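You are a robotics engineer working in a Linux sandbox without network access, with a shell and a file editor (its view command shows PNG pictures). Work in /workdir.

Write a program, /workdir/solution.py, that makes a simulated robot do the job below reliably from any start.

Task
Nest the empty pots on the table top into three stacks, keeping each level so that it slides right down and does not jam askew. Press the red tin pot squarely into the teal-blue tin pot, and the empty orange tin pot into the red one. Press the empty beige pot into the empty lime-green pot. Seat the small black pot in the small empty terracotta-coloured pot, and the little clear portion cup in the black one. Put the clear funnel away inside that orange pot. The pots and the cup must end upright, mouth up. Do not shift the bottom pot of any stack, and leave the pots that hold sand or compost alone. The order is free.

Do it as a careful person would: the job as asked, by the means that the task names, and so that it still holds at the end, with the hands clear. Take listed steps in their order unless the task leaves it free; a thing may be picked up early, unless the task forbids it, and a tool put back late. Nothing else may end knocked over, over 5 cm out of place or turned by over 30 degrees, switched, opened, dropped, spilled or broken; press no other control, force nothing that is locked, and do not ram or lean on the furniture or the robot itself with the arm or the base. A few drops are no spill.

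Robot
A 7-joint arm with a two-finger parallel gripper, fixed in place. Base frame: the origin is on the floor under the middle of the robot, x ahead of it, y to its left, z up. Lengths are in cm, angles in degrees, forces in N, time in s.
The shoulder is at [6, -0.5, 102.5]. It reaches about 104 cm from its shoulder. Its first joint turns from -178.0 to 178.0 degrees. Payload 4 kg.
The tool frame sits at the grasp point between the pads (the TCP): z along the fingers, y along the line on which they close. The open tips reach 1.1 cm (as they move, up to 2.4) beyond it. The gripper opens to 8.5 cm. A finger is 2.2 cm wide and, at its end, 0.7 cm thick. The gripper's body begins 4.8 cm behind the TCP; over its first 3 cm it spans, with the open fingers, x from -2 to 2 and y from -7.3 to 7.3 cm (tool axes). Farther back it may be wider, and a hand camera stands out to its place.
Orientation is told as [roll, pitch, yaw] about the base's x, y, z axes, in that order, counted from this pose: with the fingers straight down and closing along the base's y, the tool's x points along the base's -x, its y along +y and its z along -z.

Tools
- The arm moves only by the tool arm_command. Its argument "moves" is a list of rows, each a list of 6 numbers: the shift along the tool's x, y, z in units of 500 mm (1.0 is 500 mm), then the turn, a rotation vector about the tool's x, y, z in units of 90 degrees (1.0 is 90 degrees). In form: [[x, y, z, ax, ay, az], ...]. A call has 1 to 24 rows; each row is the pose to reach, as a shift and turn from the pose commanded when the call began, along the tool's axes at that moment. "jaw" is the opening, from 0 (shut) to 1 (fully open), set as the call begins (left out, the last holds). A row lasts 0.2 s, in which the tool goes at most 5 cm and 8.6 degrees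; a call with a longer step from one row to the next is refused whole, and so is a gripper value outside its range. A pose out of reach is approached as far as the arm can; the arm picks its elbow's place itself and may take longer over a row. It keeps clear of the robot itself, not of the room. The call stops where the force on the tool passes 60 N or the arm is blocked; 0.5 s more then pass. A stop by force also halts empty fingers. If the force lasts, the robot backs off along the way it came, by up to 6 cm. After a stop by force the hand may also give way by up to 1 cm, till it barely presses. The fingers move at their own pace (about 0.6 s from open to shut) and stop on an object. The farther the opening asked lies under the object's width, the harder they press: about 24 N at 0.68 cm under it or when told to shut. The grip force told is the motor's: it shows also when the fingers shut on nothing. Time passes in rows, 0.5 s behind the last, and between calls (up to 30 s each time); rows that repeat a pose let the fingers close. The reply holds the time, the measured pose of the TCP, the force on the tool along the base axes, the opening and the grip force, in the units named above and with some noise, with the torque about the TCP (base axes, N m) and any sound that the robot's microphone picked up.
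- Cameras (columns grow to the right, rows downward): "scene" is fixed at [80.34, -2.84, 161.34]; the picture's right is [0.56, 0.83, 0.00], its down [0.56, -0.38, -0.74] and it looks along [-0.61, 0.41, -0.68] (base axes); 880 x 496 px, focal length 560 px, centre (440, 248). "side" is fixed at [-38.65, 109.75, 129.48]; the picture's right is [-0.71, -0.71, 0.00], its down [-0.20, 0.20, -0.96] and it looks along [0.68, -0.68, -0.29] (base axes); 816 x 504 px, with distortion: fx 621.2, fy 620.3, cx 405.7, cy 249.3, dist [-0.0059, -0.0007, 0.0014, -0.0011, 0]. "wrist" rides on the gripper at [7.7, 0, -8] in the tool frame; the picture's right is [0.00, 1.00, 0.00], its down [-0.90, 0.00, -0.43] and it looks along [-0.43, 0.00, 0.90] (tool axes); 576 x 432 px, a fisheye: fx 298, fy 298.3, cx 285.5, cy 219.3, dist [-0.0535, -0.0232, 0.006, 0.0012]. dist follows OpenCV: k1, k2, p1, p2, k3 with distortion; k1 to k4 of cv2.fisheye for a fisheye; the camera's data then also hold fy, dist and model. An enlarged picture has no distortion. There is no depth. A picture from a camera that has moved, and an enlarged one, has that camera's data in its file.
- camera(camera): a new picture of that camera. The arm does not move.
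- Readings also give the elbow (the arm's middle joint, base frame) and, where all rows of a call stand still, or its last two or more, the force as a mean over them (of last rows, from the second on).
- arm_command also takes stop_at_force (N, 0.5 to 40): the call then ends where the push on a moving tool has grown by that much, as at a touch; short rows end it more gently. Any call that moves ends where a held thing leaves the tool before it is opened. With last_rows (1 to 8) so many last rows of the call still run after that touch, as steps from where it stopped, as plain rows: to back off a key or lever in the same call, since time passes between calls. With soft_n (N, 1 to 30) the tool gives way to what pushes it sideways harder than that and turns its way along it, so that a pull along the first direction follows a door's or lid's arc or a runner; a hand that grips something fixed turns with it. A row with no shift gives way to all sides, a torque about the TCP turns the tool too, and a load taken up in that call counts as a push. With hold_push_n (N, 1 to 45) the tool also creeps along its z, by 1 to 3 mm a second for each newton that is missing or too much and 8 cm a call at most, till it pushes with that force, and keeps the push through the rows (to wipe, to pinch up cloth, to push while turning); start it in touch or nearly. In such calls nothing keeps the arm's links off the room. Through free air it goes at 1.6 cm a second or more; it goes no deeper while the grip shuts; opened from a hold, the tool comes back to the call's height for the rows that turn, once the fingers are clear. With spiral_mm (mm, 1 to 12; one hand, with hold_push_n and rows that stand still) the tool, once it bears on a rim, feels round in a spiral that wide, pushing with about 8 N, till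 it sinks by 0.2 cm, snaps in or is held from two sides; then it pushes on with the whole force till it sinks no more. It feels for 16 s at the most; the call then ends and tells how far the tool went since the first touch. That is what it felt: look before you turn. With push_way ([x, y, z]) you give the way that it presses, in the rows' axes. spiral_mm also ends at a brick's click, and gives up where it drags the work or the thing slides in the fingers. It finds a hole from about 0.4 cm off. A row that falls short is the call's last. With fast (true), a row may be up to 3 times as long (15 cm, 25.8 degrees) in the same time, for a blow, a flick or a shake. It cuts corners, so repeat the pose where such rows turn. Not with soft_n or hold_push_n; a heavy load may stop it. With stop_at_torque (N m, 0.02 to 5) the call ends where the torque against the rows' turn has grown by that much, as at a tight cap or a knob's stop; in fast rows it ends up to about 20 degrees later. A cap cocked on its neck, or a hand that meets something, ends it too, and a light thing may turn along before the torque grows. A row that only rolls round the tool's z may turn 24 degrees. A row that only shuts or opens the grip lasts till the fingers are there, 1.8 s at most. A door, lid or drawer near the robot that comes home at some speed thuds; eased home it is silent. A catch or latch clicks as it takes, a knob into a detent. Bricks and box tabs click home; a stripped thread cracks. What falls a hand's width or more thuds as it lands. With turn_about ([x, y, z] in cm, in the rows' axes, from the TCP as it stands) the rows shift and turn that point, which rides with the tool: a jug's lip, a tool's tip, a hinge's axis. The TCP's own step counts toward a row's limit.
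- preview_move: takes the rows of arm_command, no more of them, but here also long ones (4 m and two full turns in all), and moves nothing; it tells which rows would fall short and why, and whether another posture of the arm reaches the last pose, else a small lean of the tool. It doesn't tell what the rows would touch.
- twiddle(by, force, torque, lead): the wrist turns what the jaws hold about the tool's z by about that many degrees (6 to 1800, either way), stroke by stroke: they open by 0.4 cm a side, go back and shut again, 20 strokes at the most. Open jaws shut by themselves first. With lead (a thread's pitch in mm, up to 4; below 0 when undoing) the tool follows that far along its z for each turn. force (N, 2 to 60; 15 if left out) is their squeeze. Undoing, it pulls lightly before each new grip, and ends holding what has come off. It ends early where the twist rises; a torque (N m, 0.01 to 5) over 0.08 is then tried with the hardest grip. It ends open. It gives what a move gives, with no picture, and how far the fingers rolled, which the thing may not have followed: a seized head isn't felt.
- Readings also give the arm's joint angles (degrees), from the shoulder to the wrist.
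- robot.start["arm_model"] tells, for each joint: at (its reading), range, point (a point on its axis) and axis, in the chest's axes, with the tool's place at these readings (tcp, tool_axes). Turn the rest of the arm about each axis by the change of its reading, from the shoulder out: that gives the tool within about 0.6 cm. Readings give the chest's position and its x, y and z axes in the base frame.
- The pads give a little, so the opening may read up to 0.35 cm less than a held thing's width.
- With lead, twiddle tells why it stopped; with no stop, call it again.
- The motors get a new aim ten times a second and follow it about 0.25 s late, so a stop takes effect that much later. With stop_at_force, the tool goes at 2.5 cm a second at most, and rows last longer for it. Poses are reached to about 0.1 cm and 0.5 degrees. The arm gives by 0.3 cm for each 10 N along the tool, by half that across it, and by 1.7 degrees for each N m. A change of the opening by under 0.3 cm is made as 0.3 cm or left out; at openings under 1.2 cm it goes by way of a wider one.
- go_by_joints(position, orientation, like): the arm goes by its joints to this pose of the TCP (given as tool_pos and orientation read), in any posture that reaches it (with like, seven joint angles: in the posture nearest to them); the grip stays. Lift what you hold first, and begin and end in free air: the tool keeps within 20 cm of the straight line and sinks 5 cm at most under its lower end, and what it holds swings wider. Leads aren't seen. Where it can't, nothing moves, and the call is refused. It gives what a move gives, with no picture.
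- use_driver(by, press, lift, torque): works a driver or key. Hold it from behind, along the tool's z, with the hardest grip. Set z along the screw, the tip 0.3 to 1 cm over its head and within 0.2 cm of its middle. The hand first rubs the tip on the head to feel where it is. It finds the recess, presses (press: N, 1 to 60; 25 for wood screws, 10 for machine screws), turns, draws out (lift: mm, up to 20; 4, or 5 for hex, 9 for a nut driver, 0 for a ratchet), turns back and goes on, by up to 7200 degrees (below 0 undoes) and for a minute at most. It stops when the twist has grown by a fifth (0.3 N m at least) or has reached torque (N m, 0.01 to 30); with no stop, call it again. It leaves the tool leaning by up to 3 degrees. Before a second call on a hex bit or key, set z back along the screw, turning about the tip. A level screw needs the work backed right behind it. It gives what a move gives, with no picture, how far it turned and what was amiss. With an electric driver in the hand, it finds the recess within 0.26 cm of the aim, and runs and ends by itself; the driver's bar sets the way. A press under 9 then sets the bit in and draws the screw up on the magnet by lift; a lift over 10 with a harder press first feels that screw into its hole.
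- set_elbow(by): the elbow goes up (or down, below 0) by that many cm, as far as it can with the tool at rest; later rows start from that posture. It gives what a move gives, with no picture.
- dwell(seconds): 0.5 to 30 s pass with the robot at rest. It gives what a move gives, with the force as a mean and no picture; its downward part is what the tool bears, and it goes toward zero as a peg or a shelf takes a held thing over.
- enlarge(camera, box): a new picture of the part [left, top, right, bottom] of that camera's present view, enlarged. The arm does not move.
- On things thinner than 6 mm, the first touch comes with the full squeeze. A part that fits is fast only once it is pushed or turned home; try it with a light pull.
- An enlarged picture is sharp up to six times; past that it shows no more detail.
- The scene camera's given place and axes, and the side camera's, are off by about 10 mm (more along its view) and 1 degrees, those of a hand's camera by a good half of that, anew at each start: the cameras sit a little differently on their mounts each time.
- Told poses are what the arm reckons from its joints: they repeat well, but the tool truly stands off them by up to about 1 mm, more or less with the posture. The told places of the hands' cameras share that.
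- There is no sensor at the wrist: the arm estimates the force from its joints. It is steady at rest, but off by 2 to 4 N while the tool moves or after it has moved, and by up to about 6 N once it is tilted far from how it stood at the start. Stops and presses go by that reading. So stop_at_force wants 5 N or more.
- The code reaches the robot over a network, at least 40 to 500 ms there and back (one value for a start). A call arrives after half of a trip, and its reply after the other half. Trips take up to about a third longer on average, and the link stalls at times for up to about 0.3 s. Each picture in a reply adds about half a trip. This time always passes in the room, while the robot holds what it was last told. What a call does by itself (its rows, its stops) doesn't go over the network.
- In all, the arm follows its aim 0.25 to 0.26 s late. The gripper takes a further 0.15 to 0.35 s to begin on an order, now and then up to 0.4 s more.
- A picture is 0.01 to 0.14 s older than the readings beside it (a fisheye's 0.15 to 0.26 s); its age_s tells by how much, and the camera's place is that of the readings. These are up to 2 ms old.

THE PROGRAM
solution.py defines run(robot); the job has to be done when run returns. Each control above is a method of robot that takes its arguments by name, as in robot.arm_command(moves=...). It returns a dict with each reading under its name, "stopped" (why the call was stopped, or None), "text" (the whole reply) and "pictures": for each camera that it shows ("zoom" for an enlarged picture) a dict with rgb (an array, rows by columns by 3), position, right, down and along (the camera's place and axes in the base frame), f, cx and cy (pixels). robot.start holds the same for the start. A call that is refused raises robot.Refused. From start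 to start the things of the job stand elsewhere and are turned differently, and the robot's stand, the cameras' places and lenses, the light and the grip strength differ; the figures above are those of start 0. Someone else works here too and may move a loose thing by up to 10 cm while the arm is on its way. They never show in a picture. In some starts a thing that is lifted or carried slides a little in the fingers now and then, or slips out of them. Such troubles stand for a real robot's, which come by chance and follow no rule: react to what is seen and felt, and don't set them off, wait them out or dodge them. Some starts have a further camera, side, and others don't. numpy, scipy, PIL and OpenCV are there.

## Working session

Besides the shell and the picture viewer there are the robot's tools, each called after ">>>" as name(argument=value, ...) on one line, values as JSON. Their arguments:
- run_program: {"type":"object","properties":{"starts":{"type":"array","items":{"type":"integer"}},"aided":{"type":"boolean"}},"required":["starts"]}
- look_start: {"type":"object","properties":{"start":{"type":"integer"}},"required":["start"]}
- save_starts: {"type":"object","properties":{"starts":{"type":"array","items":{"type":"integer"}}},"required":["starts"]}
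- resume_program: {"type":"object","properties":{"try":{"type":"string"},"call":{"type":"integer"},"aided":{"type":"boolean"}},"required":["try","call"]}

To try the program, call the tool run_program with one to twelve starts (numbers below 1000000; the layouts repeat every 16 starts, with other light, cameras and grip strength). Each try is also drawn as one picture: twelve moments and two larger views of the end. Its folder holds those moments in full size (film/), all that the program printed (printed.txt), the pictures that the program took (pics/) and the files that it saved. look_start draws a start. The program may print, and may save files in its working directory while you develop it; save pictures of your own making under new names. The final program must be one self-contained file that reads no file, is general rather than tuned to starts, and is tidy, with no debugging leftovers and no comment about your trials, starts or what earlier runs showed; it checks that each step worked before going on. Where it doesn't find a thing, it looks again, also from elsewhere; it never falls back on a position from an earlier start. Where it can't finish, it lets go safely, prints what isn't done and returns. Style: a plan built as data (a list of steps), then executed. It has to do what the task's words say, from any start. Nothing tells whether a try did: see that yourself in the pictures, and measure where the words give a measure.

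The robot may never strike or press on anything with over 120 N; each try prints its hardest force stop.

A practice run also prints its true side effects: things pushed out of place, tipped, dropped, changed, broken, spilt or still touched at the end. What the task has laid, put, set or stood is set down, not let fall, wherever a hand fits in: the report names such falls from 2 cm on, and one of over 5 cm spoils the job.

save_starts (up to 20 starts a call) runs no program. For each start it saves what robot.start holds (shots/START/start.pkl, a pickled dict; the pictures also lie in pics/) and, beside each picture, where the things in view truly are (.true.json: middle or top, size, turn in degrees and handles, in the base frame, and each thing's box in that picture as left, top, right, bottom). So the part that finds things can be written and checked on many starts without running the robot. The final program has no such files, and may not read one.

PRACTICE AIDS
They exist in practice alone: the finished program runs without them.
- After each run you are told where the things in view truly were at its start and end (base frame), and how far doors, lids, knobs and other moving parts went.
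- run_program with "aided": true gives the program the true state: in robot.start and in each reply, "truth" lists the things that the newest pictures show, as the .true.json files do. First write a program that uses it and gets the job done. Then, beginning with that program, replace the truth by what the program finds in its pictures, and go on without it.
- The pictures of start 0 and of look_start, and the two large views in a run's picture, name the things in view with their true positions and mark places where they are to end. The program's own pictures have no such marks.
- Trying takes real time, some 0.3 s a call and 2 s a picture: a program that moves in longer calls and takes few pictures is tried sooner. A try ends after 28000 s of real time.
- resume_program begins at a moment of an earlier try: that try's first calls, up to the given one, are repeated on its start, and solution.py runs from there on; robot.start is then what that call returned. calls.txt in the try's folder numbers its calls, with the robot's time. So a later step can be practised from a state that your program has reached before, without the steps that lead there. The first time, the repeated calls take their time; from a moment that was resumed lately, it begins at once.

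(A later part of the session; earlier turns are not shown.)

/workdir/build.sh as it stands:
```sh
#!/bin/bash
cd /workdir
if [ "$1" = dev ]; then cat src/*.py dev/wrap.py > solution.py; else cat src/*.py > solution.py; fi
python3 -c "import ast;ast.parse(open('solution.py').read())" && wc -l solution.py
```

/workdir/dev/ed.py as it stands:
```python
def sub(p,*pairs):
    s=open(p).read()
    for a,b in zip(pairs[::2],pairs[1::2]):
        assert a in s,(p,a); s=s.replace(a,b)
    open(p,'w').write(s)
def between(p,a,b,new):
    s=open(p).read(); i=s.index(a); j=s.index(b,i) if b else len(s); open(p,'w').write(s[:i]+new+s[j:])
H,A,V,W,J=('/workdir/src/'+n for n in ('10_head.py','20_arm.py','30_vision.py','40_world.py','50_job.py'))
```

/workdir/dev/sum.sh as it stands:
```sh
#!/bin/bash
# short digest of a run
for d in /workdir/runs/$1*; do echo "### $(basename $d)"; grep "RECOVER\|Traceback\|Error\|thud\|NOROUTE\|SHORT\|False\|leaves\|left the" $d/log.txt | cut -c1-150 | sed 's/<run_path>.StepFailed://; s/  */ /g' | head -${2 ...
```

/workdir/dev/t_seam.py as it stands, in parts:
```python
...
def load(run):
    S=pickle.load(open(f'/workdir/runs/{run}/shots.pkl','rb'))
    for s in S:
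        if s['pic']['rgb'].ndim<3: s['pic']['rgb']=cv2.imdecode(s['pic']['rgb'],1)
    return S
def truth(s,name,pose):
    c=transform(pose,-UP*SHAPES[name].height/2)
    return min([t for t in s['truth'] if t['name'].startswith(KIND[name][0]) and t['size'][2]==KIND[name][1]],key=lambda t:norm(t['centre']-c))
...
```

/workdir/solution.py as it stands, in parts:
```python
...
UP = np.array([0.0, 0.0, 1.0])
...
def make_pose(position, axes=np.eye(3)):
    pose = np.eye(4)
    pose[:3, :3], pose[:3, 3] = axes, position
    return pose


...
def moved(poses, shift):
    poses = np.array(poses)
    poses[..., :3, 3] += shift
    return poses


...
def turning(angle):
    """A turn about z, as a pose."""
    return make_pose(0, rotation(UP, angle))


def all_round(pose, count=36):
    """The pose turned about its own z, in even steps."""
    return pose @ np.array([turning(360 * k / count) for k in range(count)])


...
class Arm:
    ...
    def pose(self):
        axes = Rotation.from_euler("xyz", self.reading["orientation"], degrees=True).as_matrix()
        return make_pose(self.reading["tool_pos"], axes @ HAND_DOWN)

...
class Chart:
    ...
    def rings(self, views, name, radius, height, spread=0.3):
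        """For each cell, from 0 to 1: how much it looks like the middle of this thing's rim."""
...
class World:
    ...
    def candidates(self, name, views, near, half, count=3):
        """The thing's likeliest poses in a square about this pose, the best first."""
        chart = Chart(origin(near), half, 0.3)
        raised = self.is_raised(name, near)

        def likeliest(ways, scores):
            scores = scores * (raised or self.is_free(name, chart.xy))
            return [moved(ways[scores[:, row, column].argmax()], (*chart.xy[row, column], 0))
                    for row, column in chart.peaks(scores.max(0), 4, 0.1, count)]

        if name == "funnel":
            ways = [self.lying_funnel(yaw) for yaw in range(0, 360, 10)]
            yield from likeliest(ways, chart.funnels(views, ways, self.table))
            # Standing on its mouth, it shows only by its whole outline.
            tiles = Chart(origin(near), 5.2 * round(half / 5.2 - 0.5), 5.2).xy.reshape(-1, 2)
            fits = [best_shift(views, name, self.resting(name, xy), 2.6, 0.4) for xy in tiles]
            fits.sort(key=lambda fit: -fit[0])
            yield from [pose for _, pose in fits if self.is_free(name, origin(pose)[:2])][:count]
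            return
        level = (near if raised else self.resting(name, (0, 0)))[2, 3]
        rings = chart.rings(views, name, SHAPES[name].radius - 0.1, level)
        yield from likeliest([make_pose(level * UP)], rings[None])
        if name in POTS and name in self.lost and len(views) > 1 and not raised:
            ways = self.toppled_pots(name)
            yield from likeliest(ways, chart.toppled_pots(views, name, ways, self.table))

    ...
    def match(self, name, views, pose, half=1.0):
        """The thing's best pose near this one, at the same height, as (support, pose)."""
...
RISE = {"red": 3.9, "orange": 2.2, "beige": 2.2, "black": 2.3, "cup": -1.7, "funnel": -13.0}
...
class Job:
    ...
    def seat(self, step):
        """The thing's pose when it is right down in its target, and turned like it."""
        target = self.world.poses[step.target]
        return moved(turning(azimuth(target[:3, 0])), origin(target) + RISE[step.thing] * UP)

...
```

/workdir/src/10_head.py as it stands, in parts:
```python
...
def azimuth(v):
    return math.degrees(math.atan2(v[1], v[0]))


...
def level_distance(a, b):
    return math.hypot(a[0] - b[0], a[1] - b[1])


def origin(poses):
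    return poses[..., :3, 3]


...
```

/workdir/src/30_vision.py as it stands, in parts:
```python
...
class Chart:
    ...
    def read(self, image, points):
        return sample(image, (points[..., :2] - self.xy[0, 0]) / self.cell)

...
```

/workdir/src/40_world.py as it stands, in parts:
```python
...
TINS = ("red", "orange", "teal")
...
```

```bash
cd /workdir/dev && ./sum.sh 062 && cat > t_yaw.py <<'E'
from t_seam import *
for run in sorted(glob.glob(f'/workdir/runs/{sys.argv[1]}*')):
    run=run.split('/')[-1]; S=load(run); print(run)
    for i,s in enumerate(S):
        if not s['tag'].startswith(('carry_out:red','carry_out:orange')): continue
        out=[]
        for n in TINS:
            p=s['pose']@s['held'][1] if s['held'][0]==n else s['poses'][n]
            try: t=truth(s,n,p); e=azimuth(p[:3,0])-t['yaw']-90; out.append(f"{n} {(e+180)%360-180:6.1f} ({(e+180/14)%(360/14)-180/14:5.1f}) true {t['yaw']:6.0f}" if level_distance(t['centre'],origin(p))<3 else '-'*30)
            except Exception: out.append('-')
        if run[-2:] in sys.argv[2:] or i==18: print('  ',i,*out,s['tag'][-25:])
E
python3 t_yaw.py 062 95 99
```

```text
### 062_start94
 548.0 #61 track funnel 1 False [0.14] [45.65, 31.7, 85.12] err [-0.05, -0.1, 0.12] tilt 0.0/180
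 562.5 #64 track funnel 1 False [0.11] [45.67, 31.74, 85.12] err [-0.03, -0.06, 0.12] tilt 0.0/180
### 062_start95
 118.1 #17 track red 1 False [0.02] [60.63, -1.44, 98.44] err [8.83, 2.56, 0.04] tilt 0.0/0
 500.9 #62 track funnel 1 False [0.09] [51.95, -3.67, 85.04] err [-0.05, -0.07, 0.04] tilt 0.0/180
 513.0 #65 track funnel 1 False [0.02] [51.97, -3.56, 85.04] err [-0.03, 0.04, 0.04] tilt 0.0/180
### 062_start96
 481.8 #46 NOROUTE [14.35, 27.29, 99.92] [-0.64, 0.53, -0.56] [-10.55, 18.12, 102.93] [0.45, 0.79, -0.42] [6.48, 9.82] [2.54, 2.26]
 500.5 #47 track funnel 2 False [0.07, 0.08, 0.07, 0.05] [4.16, 38.86, 88.0] err [-20.29, -21.64, 0.1] tilt 109.0/71
 508.5 #48 track funnel 3 False [0.07, 0.08, 0.07, 0.07] [4.16, 38.86, 88.0] err [-20.29, -21.64, 0.1] tilt 109.0/71
 508.5 #48 NOROUTE [23.57, 27.26, 102.92] [-0.79, 0.45, -0.42] [-10.55, 18.12, 102.93] [0.45, 0.79, -0.42] [4.33, 9.82] [4.08, 2.26]
 518.3 #49 track funnel 4 False [0.09, 0.09, 0.07, 0.06] [4.16, 38.86, 88.0] err [-20.29, -21.64, 0.1] tilt 109.0/71
 538.4 #51 track funnel 2 False [0.11, 0.11, 0.09, 0.09] [23.25, 60.52, 88.0] err [-0.92, 0.61, 0.1] tilt 109.0/71
 673.3 #65 track funnel 1 False [0.11] [45.54, 39.47, 85.32] err [-0.06, 0.07, 0.32] tilt 0.1/180
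 688.4 #68 track funnel 1 False [0.07] [45.6, 39.42, 85.32] err [-0.0, 0.02, 0.32] tilt 0.1/180
### 062_start97
 593.3 #60 track funnel 1 False [0.12] [45.68, 29.8, 85.12] err [0.18, -0.1, 0.12] tilt 0.0/180
 608.4 #63 track funnel 1 False [0.09] [45.66, 29.81, 85.12] err [0.16, -0.09, 0.12] tilt 0.0/180
### 062_start98
 557.9 #60 track funnel 1 False [0.13] [47.04, 29.84, 85.01] err [0.04, -0.16, 0.01] tilt 0.0/180
 575.3 #63 track funnel 1 False [0.03] [46.99, 29.9, 85.01] err [-0.01, -0.1, 0.01] tilt 0.0/180
### 062_start99
 596.3 #61 track funnel 1 False [0.1] [39.93, 14.21, 85.05] err [-0.07, 0.01, 0.05] tilt 0.0/180
 608.4 #64 track funnel 1 False [0.13] [39.97, 14.16, 85.05] err [-0.03, -0.04, 0.05] tilt 0.0/180
062_start94
   18 red    1.0 (  1.0) true    -25 orange    4.5 (  4.5) true   -113 teal    0.5 (  0.5) true    135 /grasp:red/hover_over:red
062_start95
   17 ------------------------------ orange   -1.0 ( -1.0) true    105 teal   -1.5 ( -1.5) true     90 /grasp:red/hover_over:red
   18 ------------------------------ orange   -1.0 ( -1.0) true    105 teal   -1.5 ( -1.5) true     90 :red/inspect:red/look_at:
   19 red  -21.0 (  4.7) true    -69 orange   -1.0 ( -1.0) true    105 teal   -1.5 ( -1.5) true     90 /grasp:red/hover_over:red
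   20 red  -21.0 (  4.7) true    -69 orange   -1.0 ( -1.0) true    105 teal   -1.5 ( -1.5) true     90 ut:red/take:red/grasp:red
   21 red  -18.8 (  6.9) true    -71 orange   -1.0 ( -1.0) true    105 teal   -1.5 ( -1.5) true     90 carry_out:red/take:red
   22 red  -19.3 (  6.4) true    -72 orange   -1.0 ( -1.0) true    105 teal   -1.5 ( -1.5) true     90 ry_to:red/sees_target:red
   23 red  160.5 (  6.2) true    -72 orange   -1.0 ( -1.0) true    105 teal   -0.5 ( -0.5) true     89 _within:red,teal/look_at:
   24 red  160.5 (  6.2) true    -72 orange   -1.0 ( -1.0) true    105 teal   -0.5 ( -0.5) true     89 _within:red,teal/look_at:
   25 red  160.5 (  6.2) true    -72 orange   -1.0 ( -1.0) true    105 teal   -0.5 ( -0.5) true     89 :orange/hover_over:orange
   26 red  160.5 (  6.2) true    -72 orange   -1.0 ( -1.0) true    105 teal   -0.5 ( -0.5) true     89 /take:orange/grasp:orange
   27 red  160.5 (  6.2) true    -72 orange   -2.1 ( -2.1) true    106 teal   -0.5 ( -0.5) true     89 ry_out:orange/take:orange
   28 red  160.5 (  6.2) true    -72 orange   -1.7 ( -1.7) true    116 teal   -0.5 ( -0.5) true     89 orange/sees_target:orange
   29 red  160.5 (  6.2) true    -72 orange  -27.5 ( -1.8) true    116 teal   -0.5 ( -0.5) true     89 ithin:orange,red/look_at:
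   30 red  160.5 (  6.2) true    -72 orange  -27.5 ( -1.8) true    116 teal   -0.5 ( -0.5) true     89 ithin:orange,red/look_at:
062_start96
   18 red    1.0 (  1.0) true    -25 orange   -2.0 ( -2.0) true     44 teal    1.5 (  1.5) true    135 ut:red/take:red/grasp:red
062_start97
   18 red    1.0 (  1.0) true    -25 orange    1.0 (  1.0) true   -132 teal    0.0 ( -0.0) true    135 ut:red/take:red/grasp:red
062_start98
   18 red    2.0 (  2.0) true    -25 orange    3.0 (  3.0) true    -85 teal    0.5 (  0.5) true    135 ut:red/take:red/grasp:red
062_start99
   18 red    2.0 (  2.0) true    -25 orange   -3.0 ( -3.0) true    127 teal    1.5 (  1.5) true    135 /grasp:red/hover_over:red
   19 red    2.0 (  2.0) true    -25 orange   -3.0 ( -3.0) true    127 teal    1.5 (  1.5) true    135 ut:red/take:red/grasp:red
   20 red    0.8 (  0.8) true    -24 orange   -3.0 ( -3.0) true    127 teal    1.5 (  1.5) true    135 carry_out:red/take:red
   21 red   -0.1 ( -0.1) true    -69 orange   -3.0 ( -3.0) true    127 teal    1.5 (  1.5) true    135 ry_to:red/sees_target:red
   22 red -153.5 (  0.8) true    -70 orange   -3.0 ( -3.0) true    127 teal    2.5 (  2.5) true    134 _within:red,teal/look_at:
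   23 red -153.5 (  0.8) true    -70 orange   -3.0 ( -3.0) true    127 teal    2.5 (  2.5) true    134 _within:red,teal/look_at:
   24 red -153.5 (  0.8) true    -70 orange   -3.0 ( -3.0) true    127 teal    2.5 (  2.5) true    134 :orange/hover_over:orange
   25 red -153.5 (  0.8) true    -70 orange   -3.0 ( -3.0) true    127 teal    2.5 (  2.5) true    134 /take:orange/grasp:orange
   26 red -153.5 (  0.8) true    -70 orange   -5.0 ( -5.0) true    129 teal    2.5 (  2.5) true    134 ry_out:orange/take:orange
   27 red -153.5 (  0.8) true    -70 orange   -5.6 ( -5.6) true    142 teal    2.5 (  2.5) true    134 orange/sees_target:orange
   28 red -153.5 (  0.8) true    -70 orange   -5.5 ( -5.5) true    142 teal    1.5 (  1.5) true    135 ithin:orange,red/look_at:
   29 red -153.5 (  0.8) true    -70 orange   -5.5 ( -5.5) true    142 teal    1.5 (  1.5) true    135 ithin:orange,red/look_at:
```

```bash
cd /workdir && python3 - <<'E'
import sys; sys.path.insert(0,'/workdir/dev')
from ed import *
sub(H,'''def all_round(pose, count=36):''','''def upright_like(pose, position):
    """A level pose at this position that is turned like the given one."""
    return moved(turning(azimuth(pose[:3, 0])), position)


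def all_round(pose, count=36):''')
sub(J,"return moved(turning(azimuth(target[:3, 0])), origin(target) + RISE[step.thing] * UP)","return upright_like(target, origin(target) + RISE[step.thing] * UP)")
sub(W,"likeliest([make_pose(level * UP)], rings[None])","likeliest([upright_like(near, level * UP)], rings[None])")
E
awk 'length>110' src/*.py; ./build.sh && cp solution.py dev/candidate3.py && diff <(cat dev/src_candidate2/*.py) solution.py | head -150
```

```text
1799 solution.py
21a22
> from scipy.ndimage import gaussian_filter1d
49a51
> FLATS = 14      # round a pot's wall; it nests deepest with these in line with its target's
159,161c161,173
< def all_round(pose):
<     """The pose turned about its own z, in steps of 10 degrees."""
<     return pose @ np.array([make_pose(0, rotation(UP, angle)) for angle in range(0, 360, 10)])
---
> def turning(angle):
>     """A turn about z, as a pose."""
>     return make_pose(0, rotation(UP, angle))
> 
> 
> def upright_like(pose, position):
>     """A level pose at this position that is turned like the given one."""
>     return moved(turning(azimuth(pose[:3, 0])), position)
> 
> 
> def all_round(pose, count=36):
>     """The pose turned about its own z, in even steps."""
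>     return pose @ np.array([turning(360 * k / count) for k in range(count)])
467c479
<     return make_pose(0, rotation(UP, roll)) @ grip
---
>     return turning(roll) @ grip
895a908,922
> def seam_azimuth(views, name, pose):
>     """Where the thin, dark seam runs down the inside of an upright tin pot."""
>     shape, angles = SHAPES[name], np.arange(0, 360, 0.5)
>     depths = np.linspace(1.0, shape.height - 1.5, 40)[:, None, None]
>     wall = origin(pose) + heading(angles) * (shape.wall - 0.1 - depths * sin(shape.taper)) - depths * UP
>     dark = seen = 0
>     for view in views:
>         uv, rays = view.project(wall), view.eye - wall
>         through_mouth = norm(wall + rays * depths / rays[..., 2:] - origin(pose), axis=2) < shape.wall - 0.5
>         visible, light = through_mouth * sample(view.clear, uv), sample(view.lab, uv)[..., 0]
>         beside = np.minimum(np.roll(light, 5, 1), np.roll(light, -5, 1))
>         dark, seen = dark + (np.clip(beside - light, 0, 2) * visible).sum(0), seen + visible.sum(0)
>     return angles[gaussian_filter1d(dark / (seen + 20), 6, mode="wrap").argmax()]
> 
> 
898a926
> TINS = ("red", "orange", "teal")
917c945,946
<     A pot's pose is that of its mouth's middle.  The funnel's z runs from its mouth to its spout.
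---
>     A pot's pose is that of its mouth's middle, and a tin pot's x points to its seam.  The funnel's z
>     runs from its mouth to its spout.
1073,1077c1102,1105
<         close = []
<         for name in ("red", "orange", "teal"):
<             for _ in range(2 * (name in self.poses)):
<                 with contextlib.suppress(StepFailed):
<                     close.append(self.look_at(origin(self.poses[name]), close, slant=36))
---
>         tins, close = [name for name in TINS if name in self.poses], []
>         for name, _ in itertools.product(tins, range(2)):
>             with contextlib.suppress(StepFailed):
>                 close.append(self.look_at(origin(self.poses[name]), close, slant=36))
1078a1107,1109
>         for name in tins:
>             seam = seam_azimuth(self.overview + close, name, self.poses[name])
>             self.poses[name] = self.poses[name] @ turning(seam)
1178c1209
<         yield from likeliest([make_pose(level * UP)], rings[None])
---
>         yield from likeliest([upright_like(near, level * UP)], rings[None])
1391c1422,1424
<         return make_pose(origin(self.world.poses[step.target]) + RISE[step.thing] * UP)
---
>         """The thing's pose when it is right down in its target, and turned like it."""
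>         target = self.world.poses[step.target]
>         return upright_like(target, origin(target) + RISE[step.thing] * UP)
1399c1432
<         seats = all_round(self.seat(step))
---
>         seats = all_round(self.seat(step), 3 * FLATS)
1402c1435,1436
<         costs = np.repeat(np.abs(handling.leans) / 6, len(seats))
---
>         out_of_line = np.tile((0, 2, 2), FLATS) * (step.thing in POTS)
>         costs = np.add.outer(np.abs(handling.leans) / 6, out_of_line).ravel()
1627c1661
<             self.lower(moved(self.carry_to(step), -0.3 * UP), 1.2)
---
>             self.lower(moved(self.carry_to(step), -0.3 * UP), 2.0)
1661c1695
<         self.lower(moved(self.carry_to(step), -0.2 * UP), 1.5)
---
>         self.lower(moved(self.carry_to(step), -0.2 * UP), 2.7)
```

```bash
cd /workdir && printf '\n\n' | cat - src/30_vision.py > /tmp/x && mv /tmp/x src/30_vision.py && ./build.sh && python3 - <<'E'
import ast,re
src=open('/workdir/solution.py').read(); L=src.split('\n'); t=ast.parse(src)
for i,l in enumerate(L):
    if l.startswith('# ---') and not (L[i-1]=='' and L[i-2]=='' and L[i-3]!=''): print('spacing',i+1)
    if l!=l.rstrip(): print('trail',i+1)
    if re.match(r'(def|class|@)',l) and not L[i-1].startswith(('@','#')) and not (L[i-1]=='' and (L[i-2]=='' or L[i-2].startswith('# --'))): print('blank',i+1,l)
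names=[n.name for n in ast.walk(t) if isinstance(n,(ast.FunctionDef,ast.ClassDef))]
names+=[x.id for n in t.body if isinstance(n,ast.Assign) for x in ast.walk(n.targets[0]) if isinstance(x,ast.Name)]
names+=[a.asname or a.name for n in t.body if isinstance(n,(ast.Import,ast.ImportFrom)) for a in n.names]
print('unused',[n for n in names if len(re.findall(r'\b'+n+r'\b',src))<2])
E
cp solution.py dev/candidate3.py; md5sum solution.py
```

```text
1801 solution.py
unused ['run', '__add__', '__getitem__']
442d5d390573bf8e98ac70fc82af2555  solution.py
```

>>> run_program(starts=[2012,2013,2014,2015,2016,2017])

```text
start 2012: the program ran to its end; ended at 557 s after 289 calls; force stops 0; side effects: none; picture: runs/063_start2012/film.png
truly, at the start (base frame, cm): tin plant pot middle [43.9, 41.9, 91.7], turned -25.0 degrees; tin plant pot middle [22.6, 36.8, 91.6], turned 135.0 degrees; tin plant pot middle [34.4, 27.4, 91.6], turned 38.0 degrees; fibre plant pot middle [42.8, 58.2, 90.3], turned 135.0 degrees; fibre plant pot middle [28.3, 52.3, 90.5], turned 135.0 degrees; spare nursery pot middle [58.0, 39.6, 88.1], turned 135.0 degrees; spare nursery pot middle [11.3, 70.7, 88.1], turned 135.0 degrees; portion cup middle [4.2, 65.1, 87.1], turned 135.0 degrees; funnel middle [17.4, 58.2, 86.6], turned 100.0 degrees; cork stopper middle [14.2, 22.7, 87.2], turned -175.0 degrees; planting stick middle [21.8, 22.6, 85.2], turned 99.0 degrees; cork stopper middle [3.8, 31.5, 87.2], turned 135.0 degrees; pebble middle [8.9, 48.8, 90.9], turned -57.0 degrees; terrarium middle [0.8, 48.9, 98.5], turned 135.0 degrees; planting stick middle [48.7, 46.2, 85.2], turned 105.0 degrees; pebble middle [-0.2, 51.5, 91.0], turned -176.0 degrees
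truly, at the end (base frame, cm): tin plant pot middle [22.5, 36.8, 95.4], turned -45.0 degrees; tin plant pot middle [22.4, 36.7, 91.6], turned 135.0 degrees; tin plant pot middle [22.5, 36.8, 97.9], turned -24.0 degrees; fibre plant pot middle [28.3, 52.3, 92.6], turned 57.0 degrees; fibre plant pot middle [28.3, 52.3, 90.5], turned 135.0 degrees; spare nursery pot middle [11.4, 70.9, 90.5], turned -122.0 degrees; spare nursery pot middle [11.4, 70.9, 88.1], turned 137.0 degrees; portion cup middle [11.3, 70.8, 89.9], turned 17.0 degrees; funnel middle [22.6, 37.0, 95.7], turned -58.0 degrees; cork stopper middle [14.2, 22.7, 87.2], turned -175.0 degrees; planting stick middle [21.8, 22.6, 85.2], turned 99.0 degrees; pebble middle [8.9, 48.8, 90.9], turned -57.0 degrees; cork stopper middle [3.8, 31.5, 87.2], turned 135.0 degrees; terrarium middle [0.8, 48.9, 98.5], turned 135.0 degrees; pebble middle [-0.2, 51.5, 91.0], turned -176.0 degrees
All steps are done.

start 2013: the program ran to its end; ended at 620 s after 300 calls; force stops 0; side effects: none; picture: runs/063_start2013/film.png
truly, at the start (base frame, cm): tin plant pot middle [51.0, 34.8, 91.7], turned -25.0 degrees; tin plant pot middle [29.7, 29.7, 91.6], turned 135.0 degrees; tin plant pot middle [44.3, 13.8, 91.6], turned 66.0 degrees; fibre plant pot middle [49.9, 51.1, 90.3], turned 135.0 degrees; fibre plant pot middle [35.4, 45.3, 90.5], turned 135.0 degrees; spare nursery pot middle [64.1, 27.2, 88.1], turned -28.0 degrees; spare nursery pot middle [16.3, 65.3, 88.1], turned 54.0 degrees; portion cup middle [11.3, 58.0, 87.1], turned 135.0 degrees; funnel middle [24.4, 51.2, 86.6], turned 100.0 degrees; planting stick middle [28.9, 15.6, 85.2], turned 99.0 degrees; cork stopper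 middle [21.3, 15.6, 87.2], turned -175.0 degrees
truly, at the end (base frame, cm): tin plant pot middle [29.4, 30.0, 95.4], turned -71.0 degrees; tin plant pot middle [29.3, 29.9, 91.6], turned 136.0 degrees; tin plant pot middle [29.4, 30.0, 97.7], turned 59.0 degrees; fibre plant pot middle [35.3, 45.2, 92.5], turned -176.0 degrees; fibre plant pot middle [35.3, 45.2, 90.5], turned 133.0 degrees; spare nursery pot middle [16.3, 65.3, 90.3], turned -8.0 degrees; spare nursery pot middle [16.3, 65.3, 88.1], turned 53.0 degrees; portion cup middle [16.2, 65.5, 89.7], turned -96.0 degrees; funnel middle [29.5, 30.1, 95.4], turned -64.0 degrees; pebble middle [16.0, 41.7, 90.9], turned -57.0 degrees; terrarium middle [7.9, 41.9, 98.5], turned 135.0 degrees; cork stopper middle [10.8, 24.4, 87.2], turned 135.0 degrees; pebble middle [6.9, 44.4, 91.0], turned -176.0 degrees; cork stopper middle [21.3, 15.6, 87.2], turned -175.0 degrees; planting stick middle [28.9, 15.6, 85.2], turned 99.0 degrees; pebble middle [21.3, 50.1, 85.9], turned 173.0 degrees
All steps are done.

start 2014: the program ran to its end; ended at 652 s after 312 calls; force stops 0; side effects: none; picture: runs/063_start2014/film.png
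truly, at the start (base frame, cm): tin plant pot middle [51.0, 34.8, 91.7], turned -25.0 degrees; tin plant pot middle [29.7, 29.7, 91.6], turned 135.0 degrees; tin plant pot middle [42.7, 11.9, 91.6], turned -113.0 degrees; fibre plant pot middle [49.9, 51.1, 90.3], turned 135.0 degrees; fibre plant pot middle [35.4, 45.3, 90.5], turned 135.0 degrees; spare nursery pot middle [65.1, 32.5, 88.1], turned 135.0 degrees; spare nursery pot middle [18.4, 63.6, 88.1], turned 135.0 degrees; portion cup middle [11.3, 58.0, 87.1], turned 135.0 degrees; funnel middle [24.4, 51.2, 86.6], turned 100.0 degrees; planting stick middle [28.9, 15.6, 85.2], turned 99.0 degrees; cork stopper middle [21.3, 15.6, 87.2], turned -175.0 degrees; planting stick middle [55.7, 39.2, 85.2], turned 105.0 degrees
truly, at the end (base frame, cm): tin plant pot middle [29.4, 29.8, 95.4], turned -72.0 degrees; tin plant pot middle [29.4, 29.7, 91.6], turned 136.0 degrees; tin plant pot middle [29.4, 29.8, 97.7], turned -97.0 degrees; fibre plant pot middle [35.5, 45.4, 92.5], turned -148.0 degrees; fibre plant pot middle [35.5, 45.4, 90.5], turned 135.0 degrees; spare nursery pot middle [18.3, 63.8, 90.3], turned 162.0 degrees; spare nursery pot middle [18.4, 63.8, 88.1], turned 134.0 degrees; portion cup middle [17.8, 63.8, 89.7], turned -97.0 degrees; funnel middle [29.4, 30.0, 95.4], turned -65.0 degrees; pebble middle [16.0, 41.7, 90.9], turned -57.0 degrees; terrarium middle [7.9, 41.9, 98.5], turned 135.0 degrees; cork stopper middle [10.8, 24.4, 87.2], turned 135.0 degrees; cork stopper middle [21.3, 15.6, 87.2], turned -175.0 degrees; pebble middle [6.9, 44.4, 91.0], turned -176.0 degrees; planting stick middle [28.9, 15.6, 85.2], turned 99.0 degrees; pebble middle [21.3, 50.1, 85.9], turned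 173.0 degrees
All steps are done.

start 2015: the program ran to its end; ended at 604 s after 301 calls; force stops 0; side effects: none; picture: runs/063_start2015/film.png
truly, at the start (base frame, cm): tin plant pot middle [60.7, -1.4, 91.7], turned -70.0 degrees; tin plant pot middle [42.0, 10.0, 91.6], turned 90.0 degrees; tin plant pot middle [39.3, -10.3, 91.6], turned 105.0 degrees; fibre plant pot middle [71.4, 10.9, 90.3], turned 90.0 degrees; fibre plant pot middle [57.0, 17.0, 90.5], turned 90.0 degrees; spare nursery pot middle [64.1, -15.9, 88.1], turned 98.0 degrees; spare nursery pot middle [58.0, 42.0, 88.1], turned 90.0 degrees; portion cup middle [49.0, 43.0, 87.1], turned 90.0 degrees; funnel middle [53.5, 28.9, 86.6], turned 55.0 degrees; cork stopper middle [26.1, 6.0, 87.2], turned 140.0 degrees; planting stick middle [31.4, 0.6, 85.2], turned 54.0 degrees; pebble middle [40.8, 28.2, 90.9], turned -102.0 degrees; cork stopper middle [24.9, 19.6, 87.2], turned 90.0 degrees; terrarium middle [35.2, 34.1, 98.5], turned 90.0 degrees; pebble middle [36.3, 36.6, 91.0], turned 139.0 degrees; pebble middle [50.4, 30.4, 85.9], turned 128.0 degrees
truly, at the end (base frame, cm): tin plant pot middle [42.1, 10.2, 95.4], turned -63.0 degrees; tin plant pot middle [42.0, 10.2, 91.6], turned 91.0 degrees; tin plant pot middle [42.1, 10.2, 97.7], turned 118.0 degrees; fibre plant pot middle [57.0, 16.9, 92.6], turned 165.0 degrees; fibre plant pot middle [57.0, 16.9, 90.5], turned 89.0 degrees; spare nursery pot middle [58.1, 42.3, 90.3], turned 172.0 degrees; spare nursery pot middle [58.1, 42.3, 88.1], turned 87.0 degrees; portion cup middle [58.0, 42.2, 89.7], turned -107.0 degrees; funnel middle [42.3, 10.1, 95.4], turned -116.0 degrees; pebble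 middle [40.8, 28.2, 90.9], turned -102.0 degrees; terrarium middle [35.2, 34.1, 98.5], turned 90.0 degrees; cork stopper middle [26.1, 6.0, 87.2], turned 140.0 degrees; cork stopper middle [24.9, 19.6, 87.2], turned 90.0 degrees; pebble middle [36.3, 36.6, 91.0], turned 139.0 degrees; planting stick middle [31.4, 0.6, 85.2], turned 54.0 degrees; pebble middle [50.4, 30.4, 85.9], turned 128.0 degrees
All steps are done.

start 2016: the program ran to its end; ended at 605 s after 299 calls; force stops 0; side effects: none; picture: runs/063_start2016/film.png
truly, at the start (base frame, cm): tin plant pot middle [47.5, 45.4, 91.7], turned -25.0 degrees; tin plant pot middle [26.2, 40.3, 91.6], turned 135.0 degrees; tin plant pot middle [37.5, 22.7, 91.6], turned 44.0 degrees; fibre plant pot middle [46.4, 61.7, 90.3], turned 135.0 degrees; fibre plant pot middle [31.8, 55.9, 90.5], turned 135.0 degrees; spare nursery pot middle [61.5, 43.1, 88.1], turned 135.0 degrees; spare nursery pot middle [11.6, 76.2, 88.1], turned -43.0 degrees; portion cup middle [7.8, 68.6, 87.1], turned 135.0 degrees; funnel middle [20.9, 61.8, 86.6], turned 100.0 degrees; planting stick middle [25.3, 26.2, 85.2], turned 99.0 degrees; cork stopper middle [17.8, 26.2, 87.2], turned -175.0 degrees; pebble middle [12.5, 52.3, 90.9], turned -57.0 degrees; cork stopper middle [7.3, 35.0, 87.2], turned 135.0 degrees; planting stick middle [52.2, 49.8, 85.2], turned 105.0 degrees
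truly, at the end (base frame, cm): tin plant pot middle [26.1, 40.3, 95.4], turned -47.0 degrees; tin plant pot middle [26.1, 40.3, 91.6], turned 135.0 degrees; tin plant pot middle [26.1, 40.3, 98.3], turned 117.0 degrees; fibre plant pot middle [31.8, 55.8, 92.6], turned 57.0 degrees; fibre plant pot middle [31.8, 55.8, 90.5], turned 135.0 degrees; spare nursery pot middle [11.3, 76.4, 90.5], turned -171.0 degrees; spare nursery pot middle [11.3, 76.4, 88.1], turned -43.0 degrees; portion cup middle [11.4, 76.5, 89.9], turned 58.0 degrees; funnel middle [25.9, 40.2, 96.1], turned -73.0 degrees; cork stopper middle [17.8, 26.2, 87.2], turned -175.0 degrees; planting stick middle [25.3, 26.2, 85.2], turned 99.0 degrees; cork stopper middle [7.3, 35.0, 87.2], turned 135.0 degrees; pebble middle [12.5, 52.3, 90.9], turned -57.0 degrees; terrarium middle [4.3, 52.5, 98.5], turned 135.0 degrees; pebble middle [3.3, 55.1, 91.0], turned -176.0 degrees
All steps are done.

start 2017: the program ran to its end; ended at 651 s after 307 calls; force stops 0; side effects: none; picture: runs/063_start2017/film.png
truly, at the start (base frame, cm): tin plant pot middle [47.5, 38.4, 91.7], turned -25.0 degrees; tin plant pot middle [26.2, 33.2, 91.6], turned 135.0 degrees; tin plant pot middle [37.2, 21.2, 91.6], turned -132.0 degrees; fibre plant pot middle [46.4, 54.7, 90.3], turned 135.0 degrees; fibre plant pot middle [31.8, 48.8, 90.5], turned 135.0 degrees; spare nursery pot middle [61.9, 32.0, 88.1], turned -69.0 degrees; spare nursery pot middle [14.8, 67.2, 88.1], turned 135.0 degrees; portion cup middle [7.8, 61.5, 87.1], turned 135.0 degrees; funnel middle [20.9, 54.7, 86.6], turned 100.0 degrees; cork stopper middle [17.8, 19.1, 87.2], turned -175.0 degrees; pebble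 middle [12.5, 45.2, 90.9], turned -57.0 degrees; planting stick middle [25.3, 19.1, 85.2], turned 99.0 degrees; cork stopper middle [7.3, 27.9, 87.2], turned 135.0 degrees; terrarium middle [4.3, 45.4, 98.5], turned 135.0 degrees; pebble middle [3.3, 48.0, 91.0], turned -176.0 degrees; pebble middle [17.7, 53.6, 85.9], turned 173.0 degrees
truly, at the end (base frame, cm): tin plant pot middle [26.0, 33.4, 95.4], turned -71.0 degrees; tin plant pot middle [26.0, 33.4, 91.6], turned 135.0 degrees; tin plant pot middle [26.0, 33.5, 97.7], turned -97.0 degrees; fibre plant pot middle [31.9, 48.6, 93.1], turned 26.0 degrees; fibre plant pot middle [31.9, 48.7, 90.5], turned 135.0 degrees; spare nursery pot middle [14.8, 67.2, 90.2], turned -47.0 degrees; spare nursery pot middle [14.8, 67.2, 88.1], turned 133.0 degrees; portion cup middle [14.9, 67.3, 89.6], turned -36.0 degrees; funnel middle [26.0, 33.5, 95.4], turned -58.0 degrees; cork stopper middle [17.8, 19.1, 87.2], turned -175.0 degrees; planting stick middle [25.3, 19.1, 85.2], turned 99.0 degrees; pebble middle [12.5, 45.2, 90.9], turned -57.0 degrees; cork stopper middle [7.3, 27.9, 87.2], turned 135.0 degrees; terrarium middle [4.3, 45.4, 98.5], turned 135.0 degrees; pebble middle [3.3, 48.0, 91.0], turned -176.0 degrees; pebble middle [17.7, 53.6, 85.9], turned 173.0 degrees
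All steps are done.
```

View /workdir/runs/063_start2014/film.png

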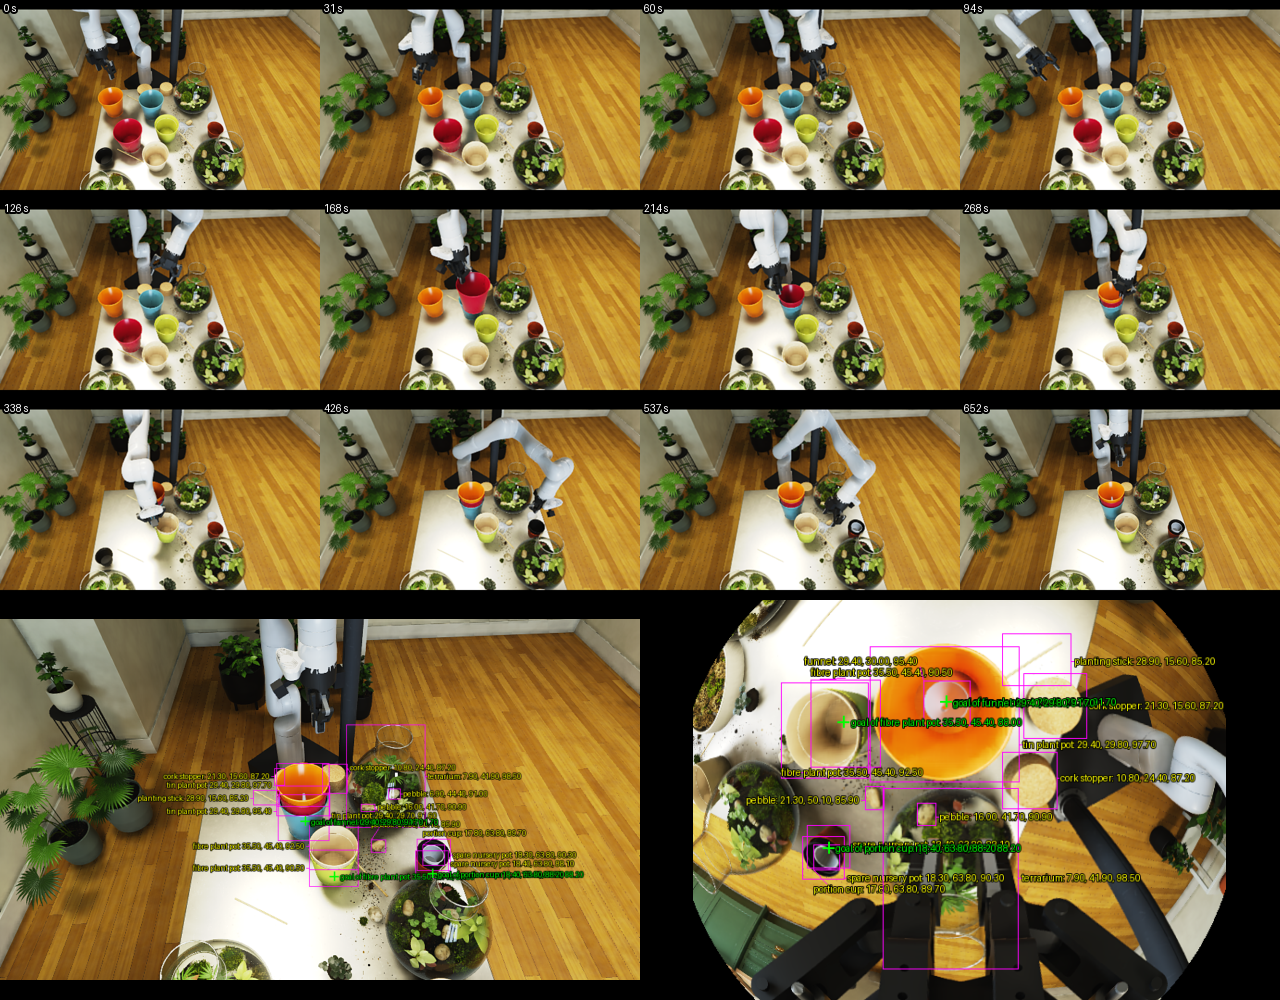

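>>> run_program(starts=[2018,2019,2020,2021,2022,2023])

```text
start 2018: the program ran to its end; ended at 629 s after 313 calls; force stops 0; side effects: none; picture: runs/064_start2018/film.png
truly, at the start (base frame, cm): tin plant pot middle [47.5, 38.4, 91.7], turned -25.0 degrees; tin plant pot middle [26.2, 33.2, 91.6], turned 135.0 degrees; tin plant pot middle [41.5, 16.6, 91.6], turned -85.0 degrees; fibre plant pot middle [46.4, 54.7, 90.3], turned 135.0 degrees; fibre plant pot middle [31.8, 48.8, 90.5], turned 135.0 degrees; spare nursery pot middle [61.5, 36.1, 88.1], turned 135.0 degrees; spare nursery pot middle [12.6, 69.9, 88.1], turned 116.0 degrees; portion cup middle [7.8, 61.5, 87.1], turned 135.0 degrees; funnel middle [20.9, 54.7, 86.6], turned 100.0 degrees; planting stick middle [25.3, 19.1, 85.2], turned 99.0 degrees; cork stopper middle [17.8, 19.1, 87.2], turned -175.0 degrees
truly, at the end (base frame, cm): tin plant pot middle [25.9, 33.2, 95.4], turned -67.0 degrees; tin plant pot middle [25.9, 33.2, 91.6], turned 137.0 degrees; tin plant pot middle [26.0, 33.2, 98.0], turned -73.0 degrees; fibre plant pot middle [31.9, 48.7, 92.5], turned 57.0 degrees; fibre plant pot middle [31.9, 48.7, 90.5], turned 135.0 degrees; spare nursery pot middle [12.5, 70.0, 90.5], turned -173.0 degrees; spare nursery pot middle [12.5, 70.0, 88.1], turned 117.0 degrees; portion cup middle [12.5, 69.6, 89.9], turned -1.0 degrees; funnel middle [26.1, 33.4, 95.7], turned -70.0 degrees; pebble middle [12.5, 45.2, 90.9], turned -57.0 degrees; cork stopper middle [17.8, 19.1, 87.2], turned -175.0 degrees; cork stopper middle [7.3, 27.9, 87.2], turned 135.0 degrees; terrarium middle [4.3, 45.4, 98.5], turned 135.0 degrees; pebble middle [3.3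, 48.0, 91.0], turned -176.0 degrees; planting stick middle [25.3, 19.1, 85.2], turned 99.0 degrees; pebble middle [17.7, 53.6, 85.9], turned 173.0 degrees
All steps are done.

start 2019: the program ran to its end; ended at 683 s after 305 calls; force stops 0; side effects: none; picture: runs/064_start2019/film.png
truly, at the start (base frame, cm): tin plant pot middle [47.5, 38.4, 91.7], turned -25.0 degrees; tin plant pot middle [26.2, 33.2, 91.6], turned 135.0 degrees; tin plant pot middle [40.2, 21.8, 91.6], turned 127.0 degrees; fibre plant pot middle [46.4, 54.7, 90.3], turned 135.0 degrees; fibre plant pot middle [31.8, 48.8, 90.5], turned 135.0 degrees; spare nursery pot middle [61.5, 36.1, 88.1], turned 135.0 degrees; spare nursery pot middle [14.8, 67.2, 88.1], turned 135.0 degrees; portion cup middle [7.8, 61.5, 87.1], turned 135.0 degrees; funnel middle [20.9, 54.7, 86.6], turned 100.0 degrees; cork stopper middle [17.8, 19.1, 87.2], turned -175.0 degrees; planting stick middle [25.3, 19.1, 85.2], turned 99.0 degrees; pebble middle [12.5, 45.2, 90.9], turned -57.0 degrees; cork stopper middle [7.3, 27.9, 87.2], turned 135.0 degrees; terrarium middle [4.3, 45.4, 98.5], turned 135.0 degrees; pebble middle [3.3, 48.0, 91.0], turned -176.0 degrees; pebble middle [17.7, 53.6, 85.9], turned 173.0 degrees
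truly, at the end (base frame, cm): tin plant pot middle [26.0, 33.3, 95.4], turned -67.0 degrees; tin plant pot middle [26.1, 33.3, 91.6], turned 136.0 degrees; tin plant pot middle [26.0, 33.3, 97.6], turned 139.0 degrees; fibre plant pot middle [32.0, 48.6, 92.6], turned 58.0 degrees; fibre plant pot middle [32.0, 48.6, 90.5], turned 136.0 degrees; spare nursery pot middle [14.8, 67.3, 90.5], turned -176.0 degrees; spare nursery pot middle [14.8, 67.3, 88.1], turned 134.0 degrees; portion cup middle [14.9, 67.4, 89.9], turned -42.0 degrees; funnel middle [26.0, 33.4, 95.4], turned -64.0 degrees; cork stopper middle [17.8, 19.1, 87.2], turned -175.0 degrees; planting stick middle [25.3, 19.1, 85.2], turned 99.0 degrees; pebble middle [12.5, 45.2, 90.9], turned -57.0 degrees; cork stopper middle [7.3, 27.9, 87.2], turned 135.0 degrees; terrarium middle [4.3, 45.4, 98.5], turned 135.0 degrees; pebble middle [3.3, 48.0, 91.0], turned -176.0 degrees; pebble middle [17.7, 53.6, 85.9], turned 173.0 degrees
All steps are done.

start 2020: the program ran to its end; ended at 720 s after 343 calls; force stops 0; side effects: none; picture: runs/064_start2020/film.png
truly, at the start (base frame, cm): tin plant pot middle [43.9, 41.9, 91.7], turned -25.0 degrees; tin plant pot middle [22.6, 36.8, 91.6], turned 135.0 degrees; tin plant pot middle [34.0, 19.6, 91.6], turned -124.0 degrees; fibre plant pot middle [42.8, 58.2, 90.3], turned 135.0 degrees; fibre plant pot middle [28.3, 52.3, 90.5], turned 135.0 degrees; spare nursery pot middle [58.0, 39.6, 88.1], turned 135.0 degrees; spare nursery pot middle [12.3, 68.9, 88.1], turned -39.0 degrees; portion cup middle [4.2, 65.1, 87.1], turned 135.0 degrees; funnel middle [17.4, 58.2, 86.6], turned 100.0 degrees; pebble middle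 [8.9, 48.8, 90.9], turned -57.0 degrees; terrarium middle [0.8, 48.9, 98.5], turned 135.0 degrees; cork stopper middle [3.8, 31.5, 87.2], turned 135.0 degrees; pebble middle [-0.2, 51.5, 91.0], turned -176.0 degrees; cork stopper middle [14.2, 22.7, 87.2], turned -175.0 degrees; planting stick middle [21.8, 22.6, 85.2], turned 99.0 degrees; pebble middle [14.2, 57.1, 85.9], turned 173.0 degrees
truly, at the end (base frame, cm): tin plant pot middle [22.3, 37.0, 95.4], turned -13.0 degrees; tin plant pot middle [22.3, 37.0, 91.6], turned 137.0 degrees; tin plant pot middle [22.3, 37.0, 98.3], turned -77.0 degrees; fibre plant pot middle [28.1, 52.1, 92.5], turned 56.0 degrees; fibre plant pot middle [28.1, 52.0, 90.5], turned 134.0 degrees; spare nursery pot middle [12.4, 68.9, 90.3], turned -123.0 degrees; spare nursery pot middle [12.4, 68.9, 88.1], turned -38.0 degrees; portion cup middle [12.4, 68.8, 89.7], turned 0.0 degrees; funnel middle [22.3, 37.1, 96.1], turned -77.0 degrees; cork stopper middle [14.2, 22.7, 87.2], turned -175.0 degrees; planting stick middle [21.8, 22.6, 85.2], turned 99.0 degrees; pebble middle [8.9, 48.8, 90.9], turned -57.0 degrees; cork stopper middle [3.8, 31.5, 87.2], turned 135.0 degrees; terrarium middle [0.8, 48.9, 98.5], turned 135.0 degrees; pebble middle [-0.2, 51.5, 91.0], turned -176.0 degrees; pebble middle [14.2, 57.1, 85.9], turned 173.0 degrees
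press the orange pot into the red one: the move was stopped: stopped in row 5: the held thing left the tool; the commanded pose is now the measured one
press the orange pot into the red one: the move was stopped: stopped in row 6: the held thing left the tool; the commanded pose is now the measured one
All steps are done.

start 2021: the program ran to its end; ended at 567 s after 293 calls; force stops 0; side effects: none; picture: runs/064_start2021/film.png
truly, at the start (base frame, cm): tin plant pot middle [43.9, 41.9, 91.7], turned -25.0 degrees; tin plant pot middle [22.6, 36.8, 91.6], turned 135.0 degrees; tin plant pot middle [36.1, 23.3, 91.6], turned 135.0 degrees; fibre plant pot middle [42.8, 58.2, 90.3], turned 135.0 degrees; fibre plant pot middle [28.3, 52.3, 90.5], turned 135.0 degrees; spare nursery pot middle [55.6, 32.3, 88.1], turned 50.0 degrees; spare nursery pot middle [11.3, 70.7, 88.1], turned 135.0 degrees; portion cup middle [4.2, 65.1, 87.1], turned 135.0 degrees; funnel middle [17.4, 58.2, 86.6], turned 100.0 degrees; planting stick middle [21.8, 22.6, 85.2], turned 99.0 degrees; cork stopper middle [14.2, 22.7, 87.2], turned -175.0 degrees
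truly, at the end (base frame, cm): tin plant pot middle [22.3, 36.8, 95.4], turned -45.0 degrees; tin plant pot middle [22.3, 36.8, 91.6], turned 135.0 degrees; tin plant pot middle [22.4, 36.8, 97.7], turned 160.0 degrees; fibre plant pot middle [28.3, 52.3, 92.6], turned -149.0 degrees; fibre plant pot middle [28.3, 52.3, 90.5], turned 135.0 degrees; spare nursery pot middle [11.4, 70.7, 90.5], turned 178.0 degrees; spare nursery pot middle [11.4, 70.7, 88.1], turned 136.0 degrees; portion cup middle [11.3, 70.3, 89.9], turned 5.0 degrees; funnel middle [22.2, 36.9, 95.4], turned -72.0 degrees; pebble middle [8.9, 48.8, 90.9], turned -57.0 degrees; cork stopper middle [14.2, 22.7, 87.2], turned -175.0 degrees; cork stopper middle [3.8, 31.5, 87.2], turned 135.0 degrees; terrarium middle [0.8, 48.9, 98.5], turned 135.0 degrees; planting stick middle [21.8, 22.6, 85.2], turned 99.0 degrees; pebble middle [-0.2, 51.5, 91.0], turned -176.0 degrees; pebble middle [14.2, 57.1, 85.9], turned 173.0 degrees
All steps are done.

start 2022: the program ran to its end; ended at 605 s after 304 calls; force stops 0; side effects: none; picture: runs/064_start2022/film.png
truly, at the start (base frame, cm): tin plant pot middle [51.0, 34.8, 91.7], turned -25.0 degrees; tin plant pot middle [29.7, 29.7, 91.6], turned 135.0 degrees; tin plant pot middle [43.8, 13.0, 91.6], turned 49.0 degrees; fibre plant pot middle [49.9, 51.1, 90.3], turned 135.0 degrees; fibre plant pot middle [35.4, 45.3, 90.5], turned 135.0 degrees; spare nursery pot middle [65.1, 32.5, 88.1], turned 135.0 degrees; spare nursery pot middle [18.4, 63.6, 88.1], turned 135.0 degrees; portion cup middle [11.3, 58.0, 87.1], turned 135.0 degrees; funnel middle [24.4, 51.2, 86.6], turned 100.0 degrees; terrarium middle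 [7.9, 41.9, 98.5], turned 135.0 degrees; pebble middle [6.9, 44.4, 91.0], turned -176.0 degrees; pebble middle [16.0, 41.7, 90.9], turned -57.0 degrees; cork stopper middle [10.8, 24.4, 87.2], turned 135.0 degrees; pebble middle [21.3, 50.1, 85.9], turned 173.0 degrees; cork stopper middle [21.3, 15.6, 87.2], turned -175.0 degrees; planting stick middle [30.3, 53.2, 85.2], turned 78.0 degrees
truly, at the end (base frame, cm): tin plant pot middle [29.5, 29.7, 95.4], turned -74.0 degrees; tin plant pot middle [29.5, 29.7, 91.6], turned 136.0 degrees; tin plant pot middle [29.5, 29.7, 97.9], turned 59.0 degrees; fibre plant pot middle [35.3, 45.1, 92.6], turned 57.0 degrees; fibre plant pot middle [35.3, 45.1, 90.5], turned 135.0 degrees; spare nursery pot middle [18.3, 63.8, 90.3], turned 135.0 degrees; spare nursery pot middle [18.3, 63.8, 88.1], turned 135.0 degrees; portion cup middle [18.2, 63.6, 89.7], turned -106.0 degrees; funnel middle [29.3, 29.9, 95.7], turned -75.0 degrees; cork stopper middle [21.3, 15.6, 87.2], turned -175.0 degrees; planting stick middle [28.9, 15.6, 85.2], turned 99.0 degrees; pebble middle [16.0, 41.7, 90.9], turned -57.0 degrees; cork stopper middle [10.8, 24.4, 87.2], turned 135.0 degrees; terrarium middle [7.9, 41.9, 98.5], turned 135.0 degrees; pebble middle [6.9, 44.4, 91.0], turned -176.0 degrees; pebble middle [21.3, 50.1, 85.9], turned 173.0 degrees
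All steps are done.

start 2023: the program ran to its end; ended at 614 s after 304 calls; force stops 0; side effects: none; picture: runs/064_start2023/film.png
truly, at the start (base frame, cm): tin plant pot middle [51.0, 34.8, 91.7], turned -25.0 degrees; tin plant pot middle [29.7, 29.7, 91.6], turned 135.0 degrees; tin plant pot middle [44.4, 12.6, 91.6], turned -90.0 degrees; fibre plant pot middle [49.9, 51.1, 90.3], turned 135.0 degrees; fibre plant pot middle [35.4, 45.3, 90.5], turned 135.0 degrees; spare nursery pot middle [65.1, 32.5, 88.1], turned 135.0 degrees; spare nursery pot middle [15.7, 65.8, 88.1], turned 45.0 degrees; portion cup middle [11.3, 58.0, 87.1], turned 135.0 degrees; funnel middle [24.4, 51.2, 86.6], turned 100.0 degrees; pebble middle [16.0, 41.7, 90.9], turned -57.0 degrees; terrarium middle [7.9, 41.9, 98.5], turned 135.0 degrees; pebble middle [6.9, 44.4, 91.0], turned -176.0 degrees; cork stopper middle [10.8, 24.4, 87.2], turned 135.0 degrees; pebble middle [21.3, 50.1, 85.9], turned 173.0 degrees; cork stopper middle [21.3, 15.6, 87.2], turned -175.0 degrees; planting stick middle [28.9, 15.6, 85.2], turned 99.0 degrees
truly, at the end (base frame, cm): tin plant pot middle [29.4, 29.9, 95.4], turned -74.0 degrees; tin plant pot middle [29.4, 29.8, 91.6], turned 134.0 degrees; tin plant pot middle [29.4, 29.9, 97.7], turned -75.0 degrees; fibre plant pot middle [35.4, 45.3, 92.5], turned -149.0 degrees; fibre plant pot middle [35.4, 45.3, 90.5], turned 135.0 degrees; spare nursery pot middle [15.4, 66.0, 90.3], turned 164.0 degrees; spare nursery pot middle [15.5, 66.0, 88.1], turned 44.0 degrees; portion cup middle [15.3, 65.9, 89.7], turned -79.0 degrees; funnel middle [29.3, 30.1, 95.5], turned -46.0 degrees; cork stopper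 middle [21.3, 15.6, 87.2], turned -175.0 degrees; planting stick middle [28.9, 15.6, 85.2], turned 99.0 degrees; pebble middle [16.0, 41.7, 90.9], turned -57.0 degrees; cork stopper middle [10.8, 24.4, 87.2], turned 135.0 degrees; terrarium middle [7.9, 41.9, 98.5], turned 135.0 degrees; pebble middle [6.9, 44.4, 91.0], turned -176.0 degrees; pebble middle [21.3, 50.1, 85.9], turned 173.0 degrees
All steps are done.
```

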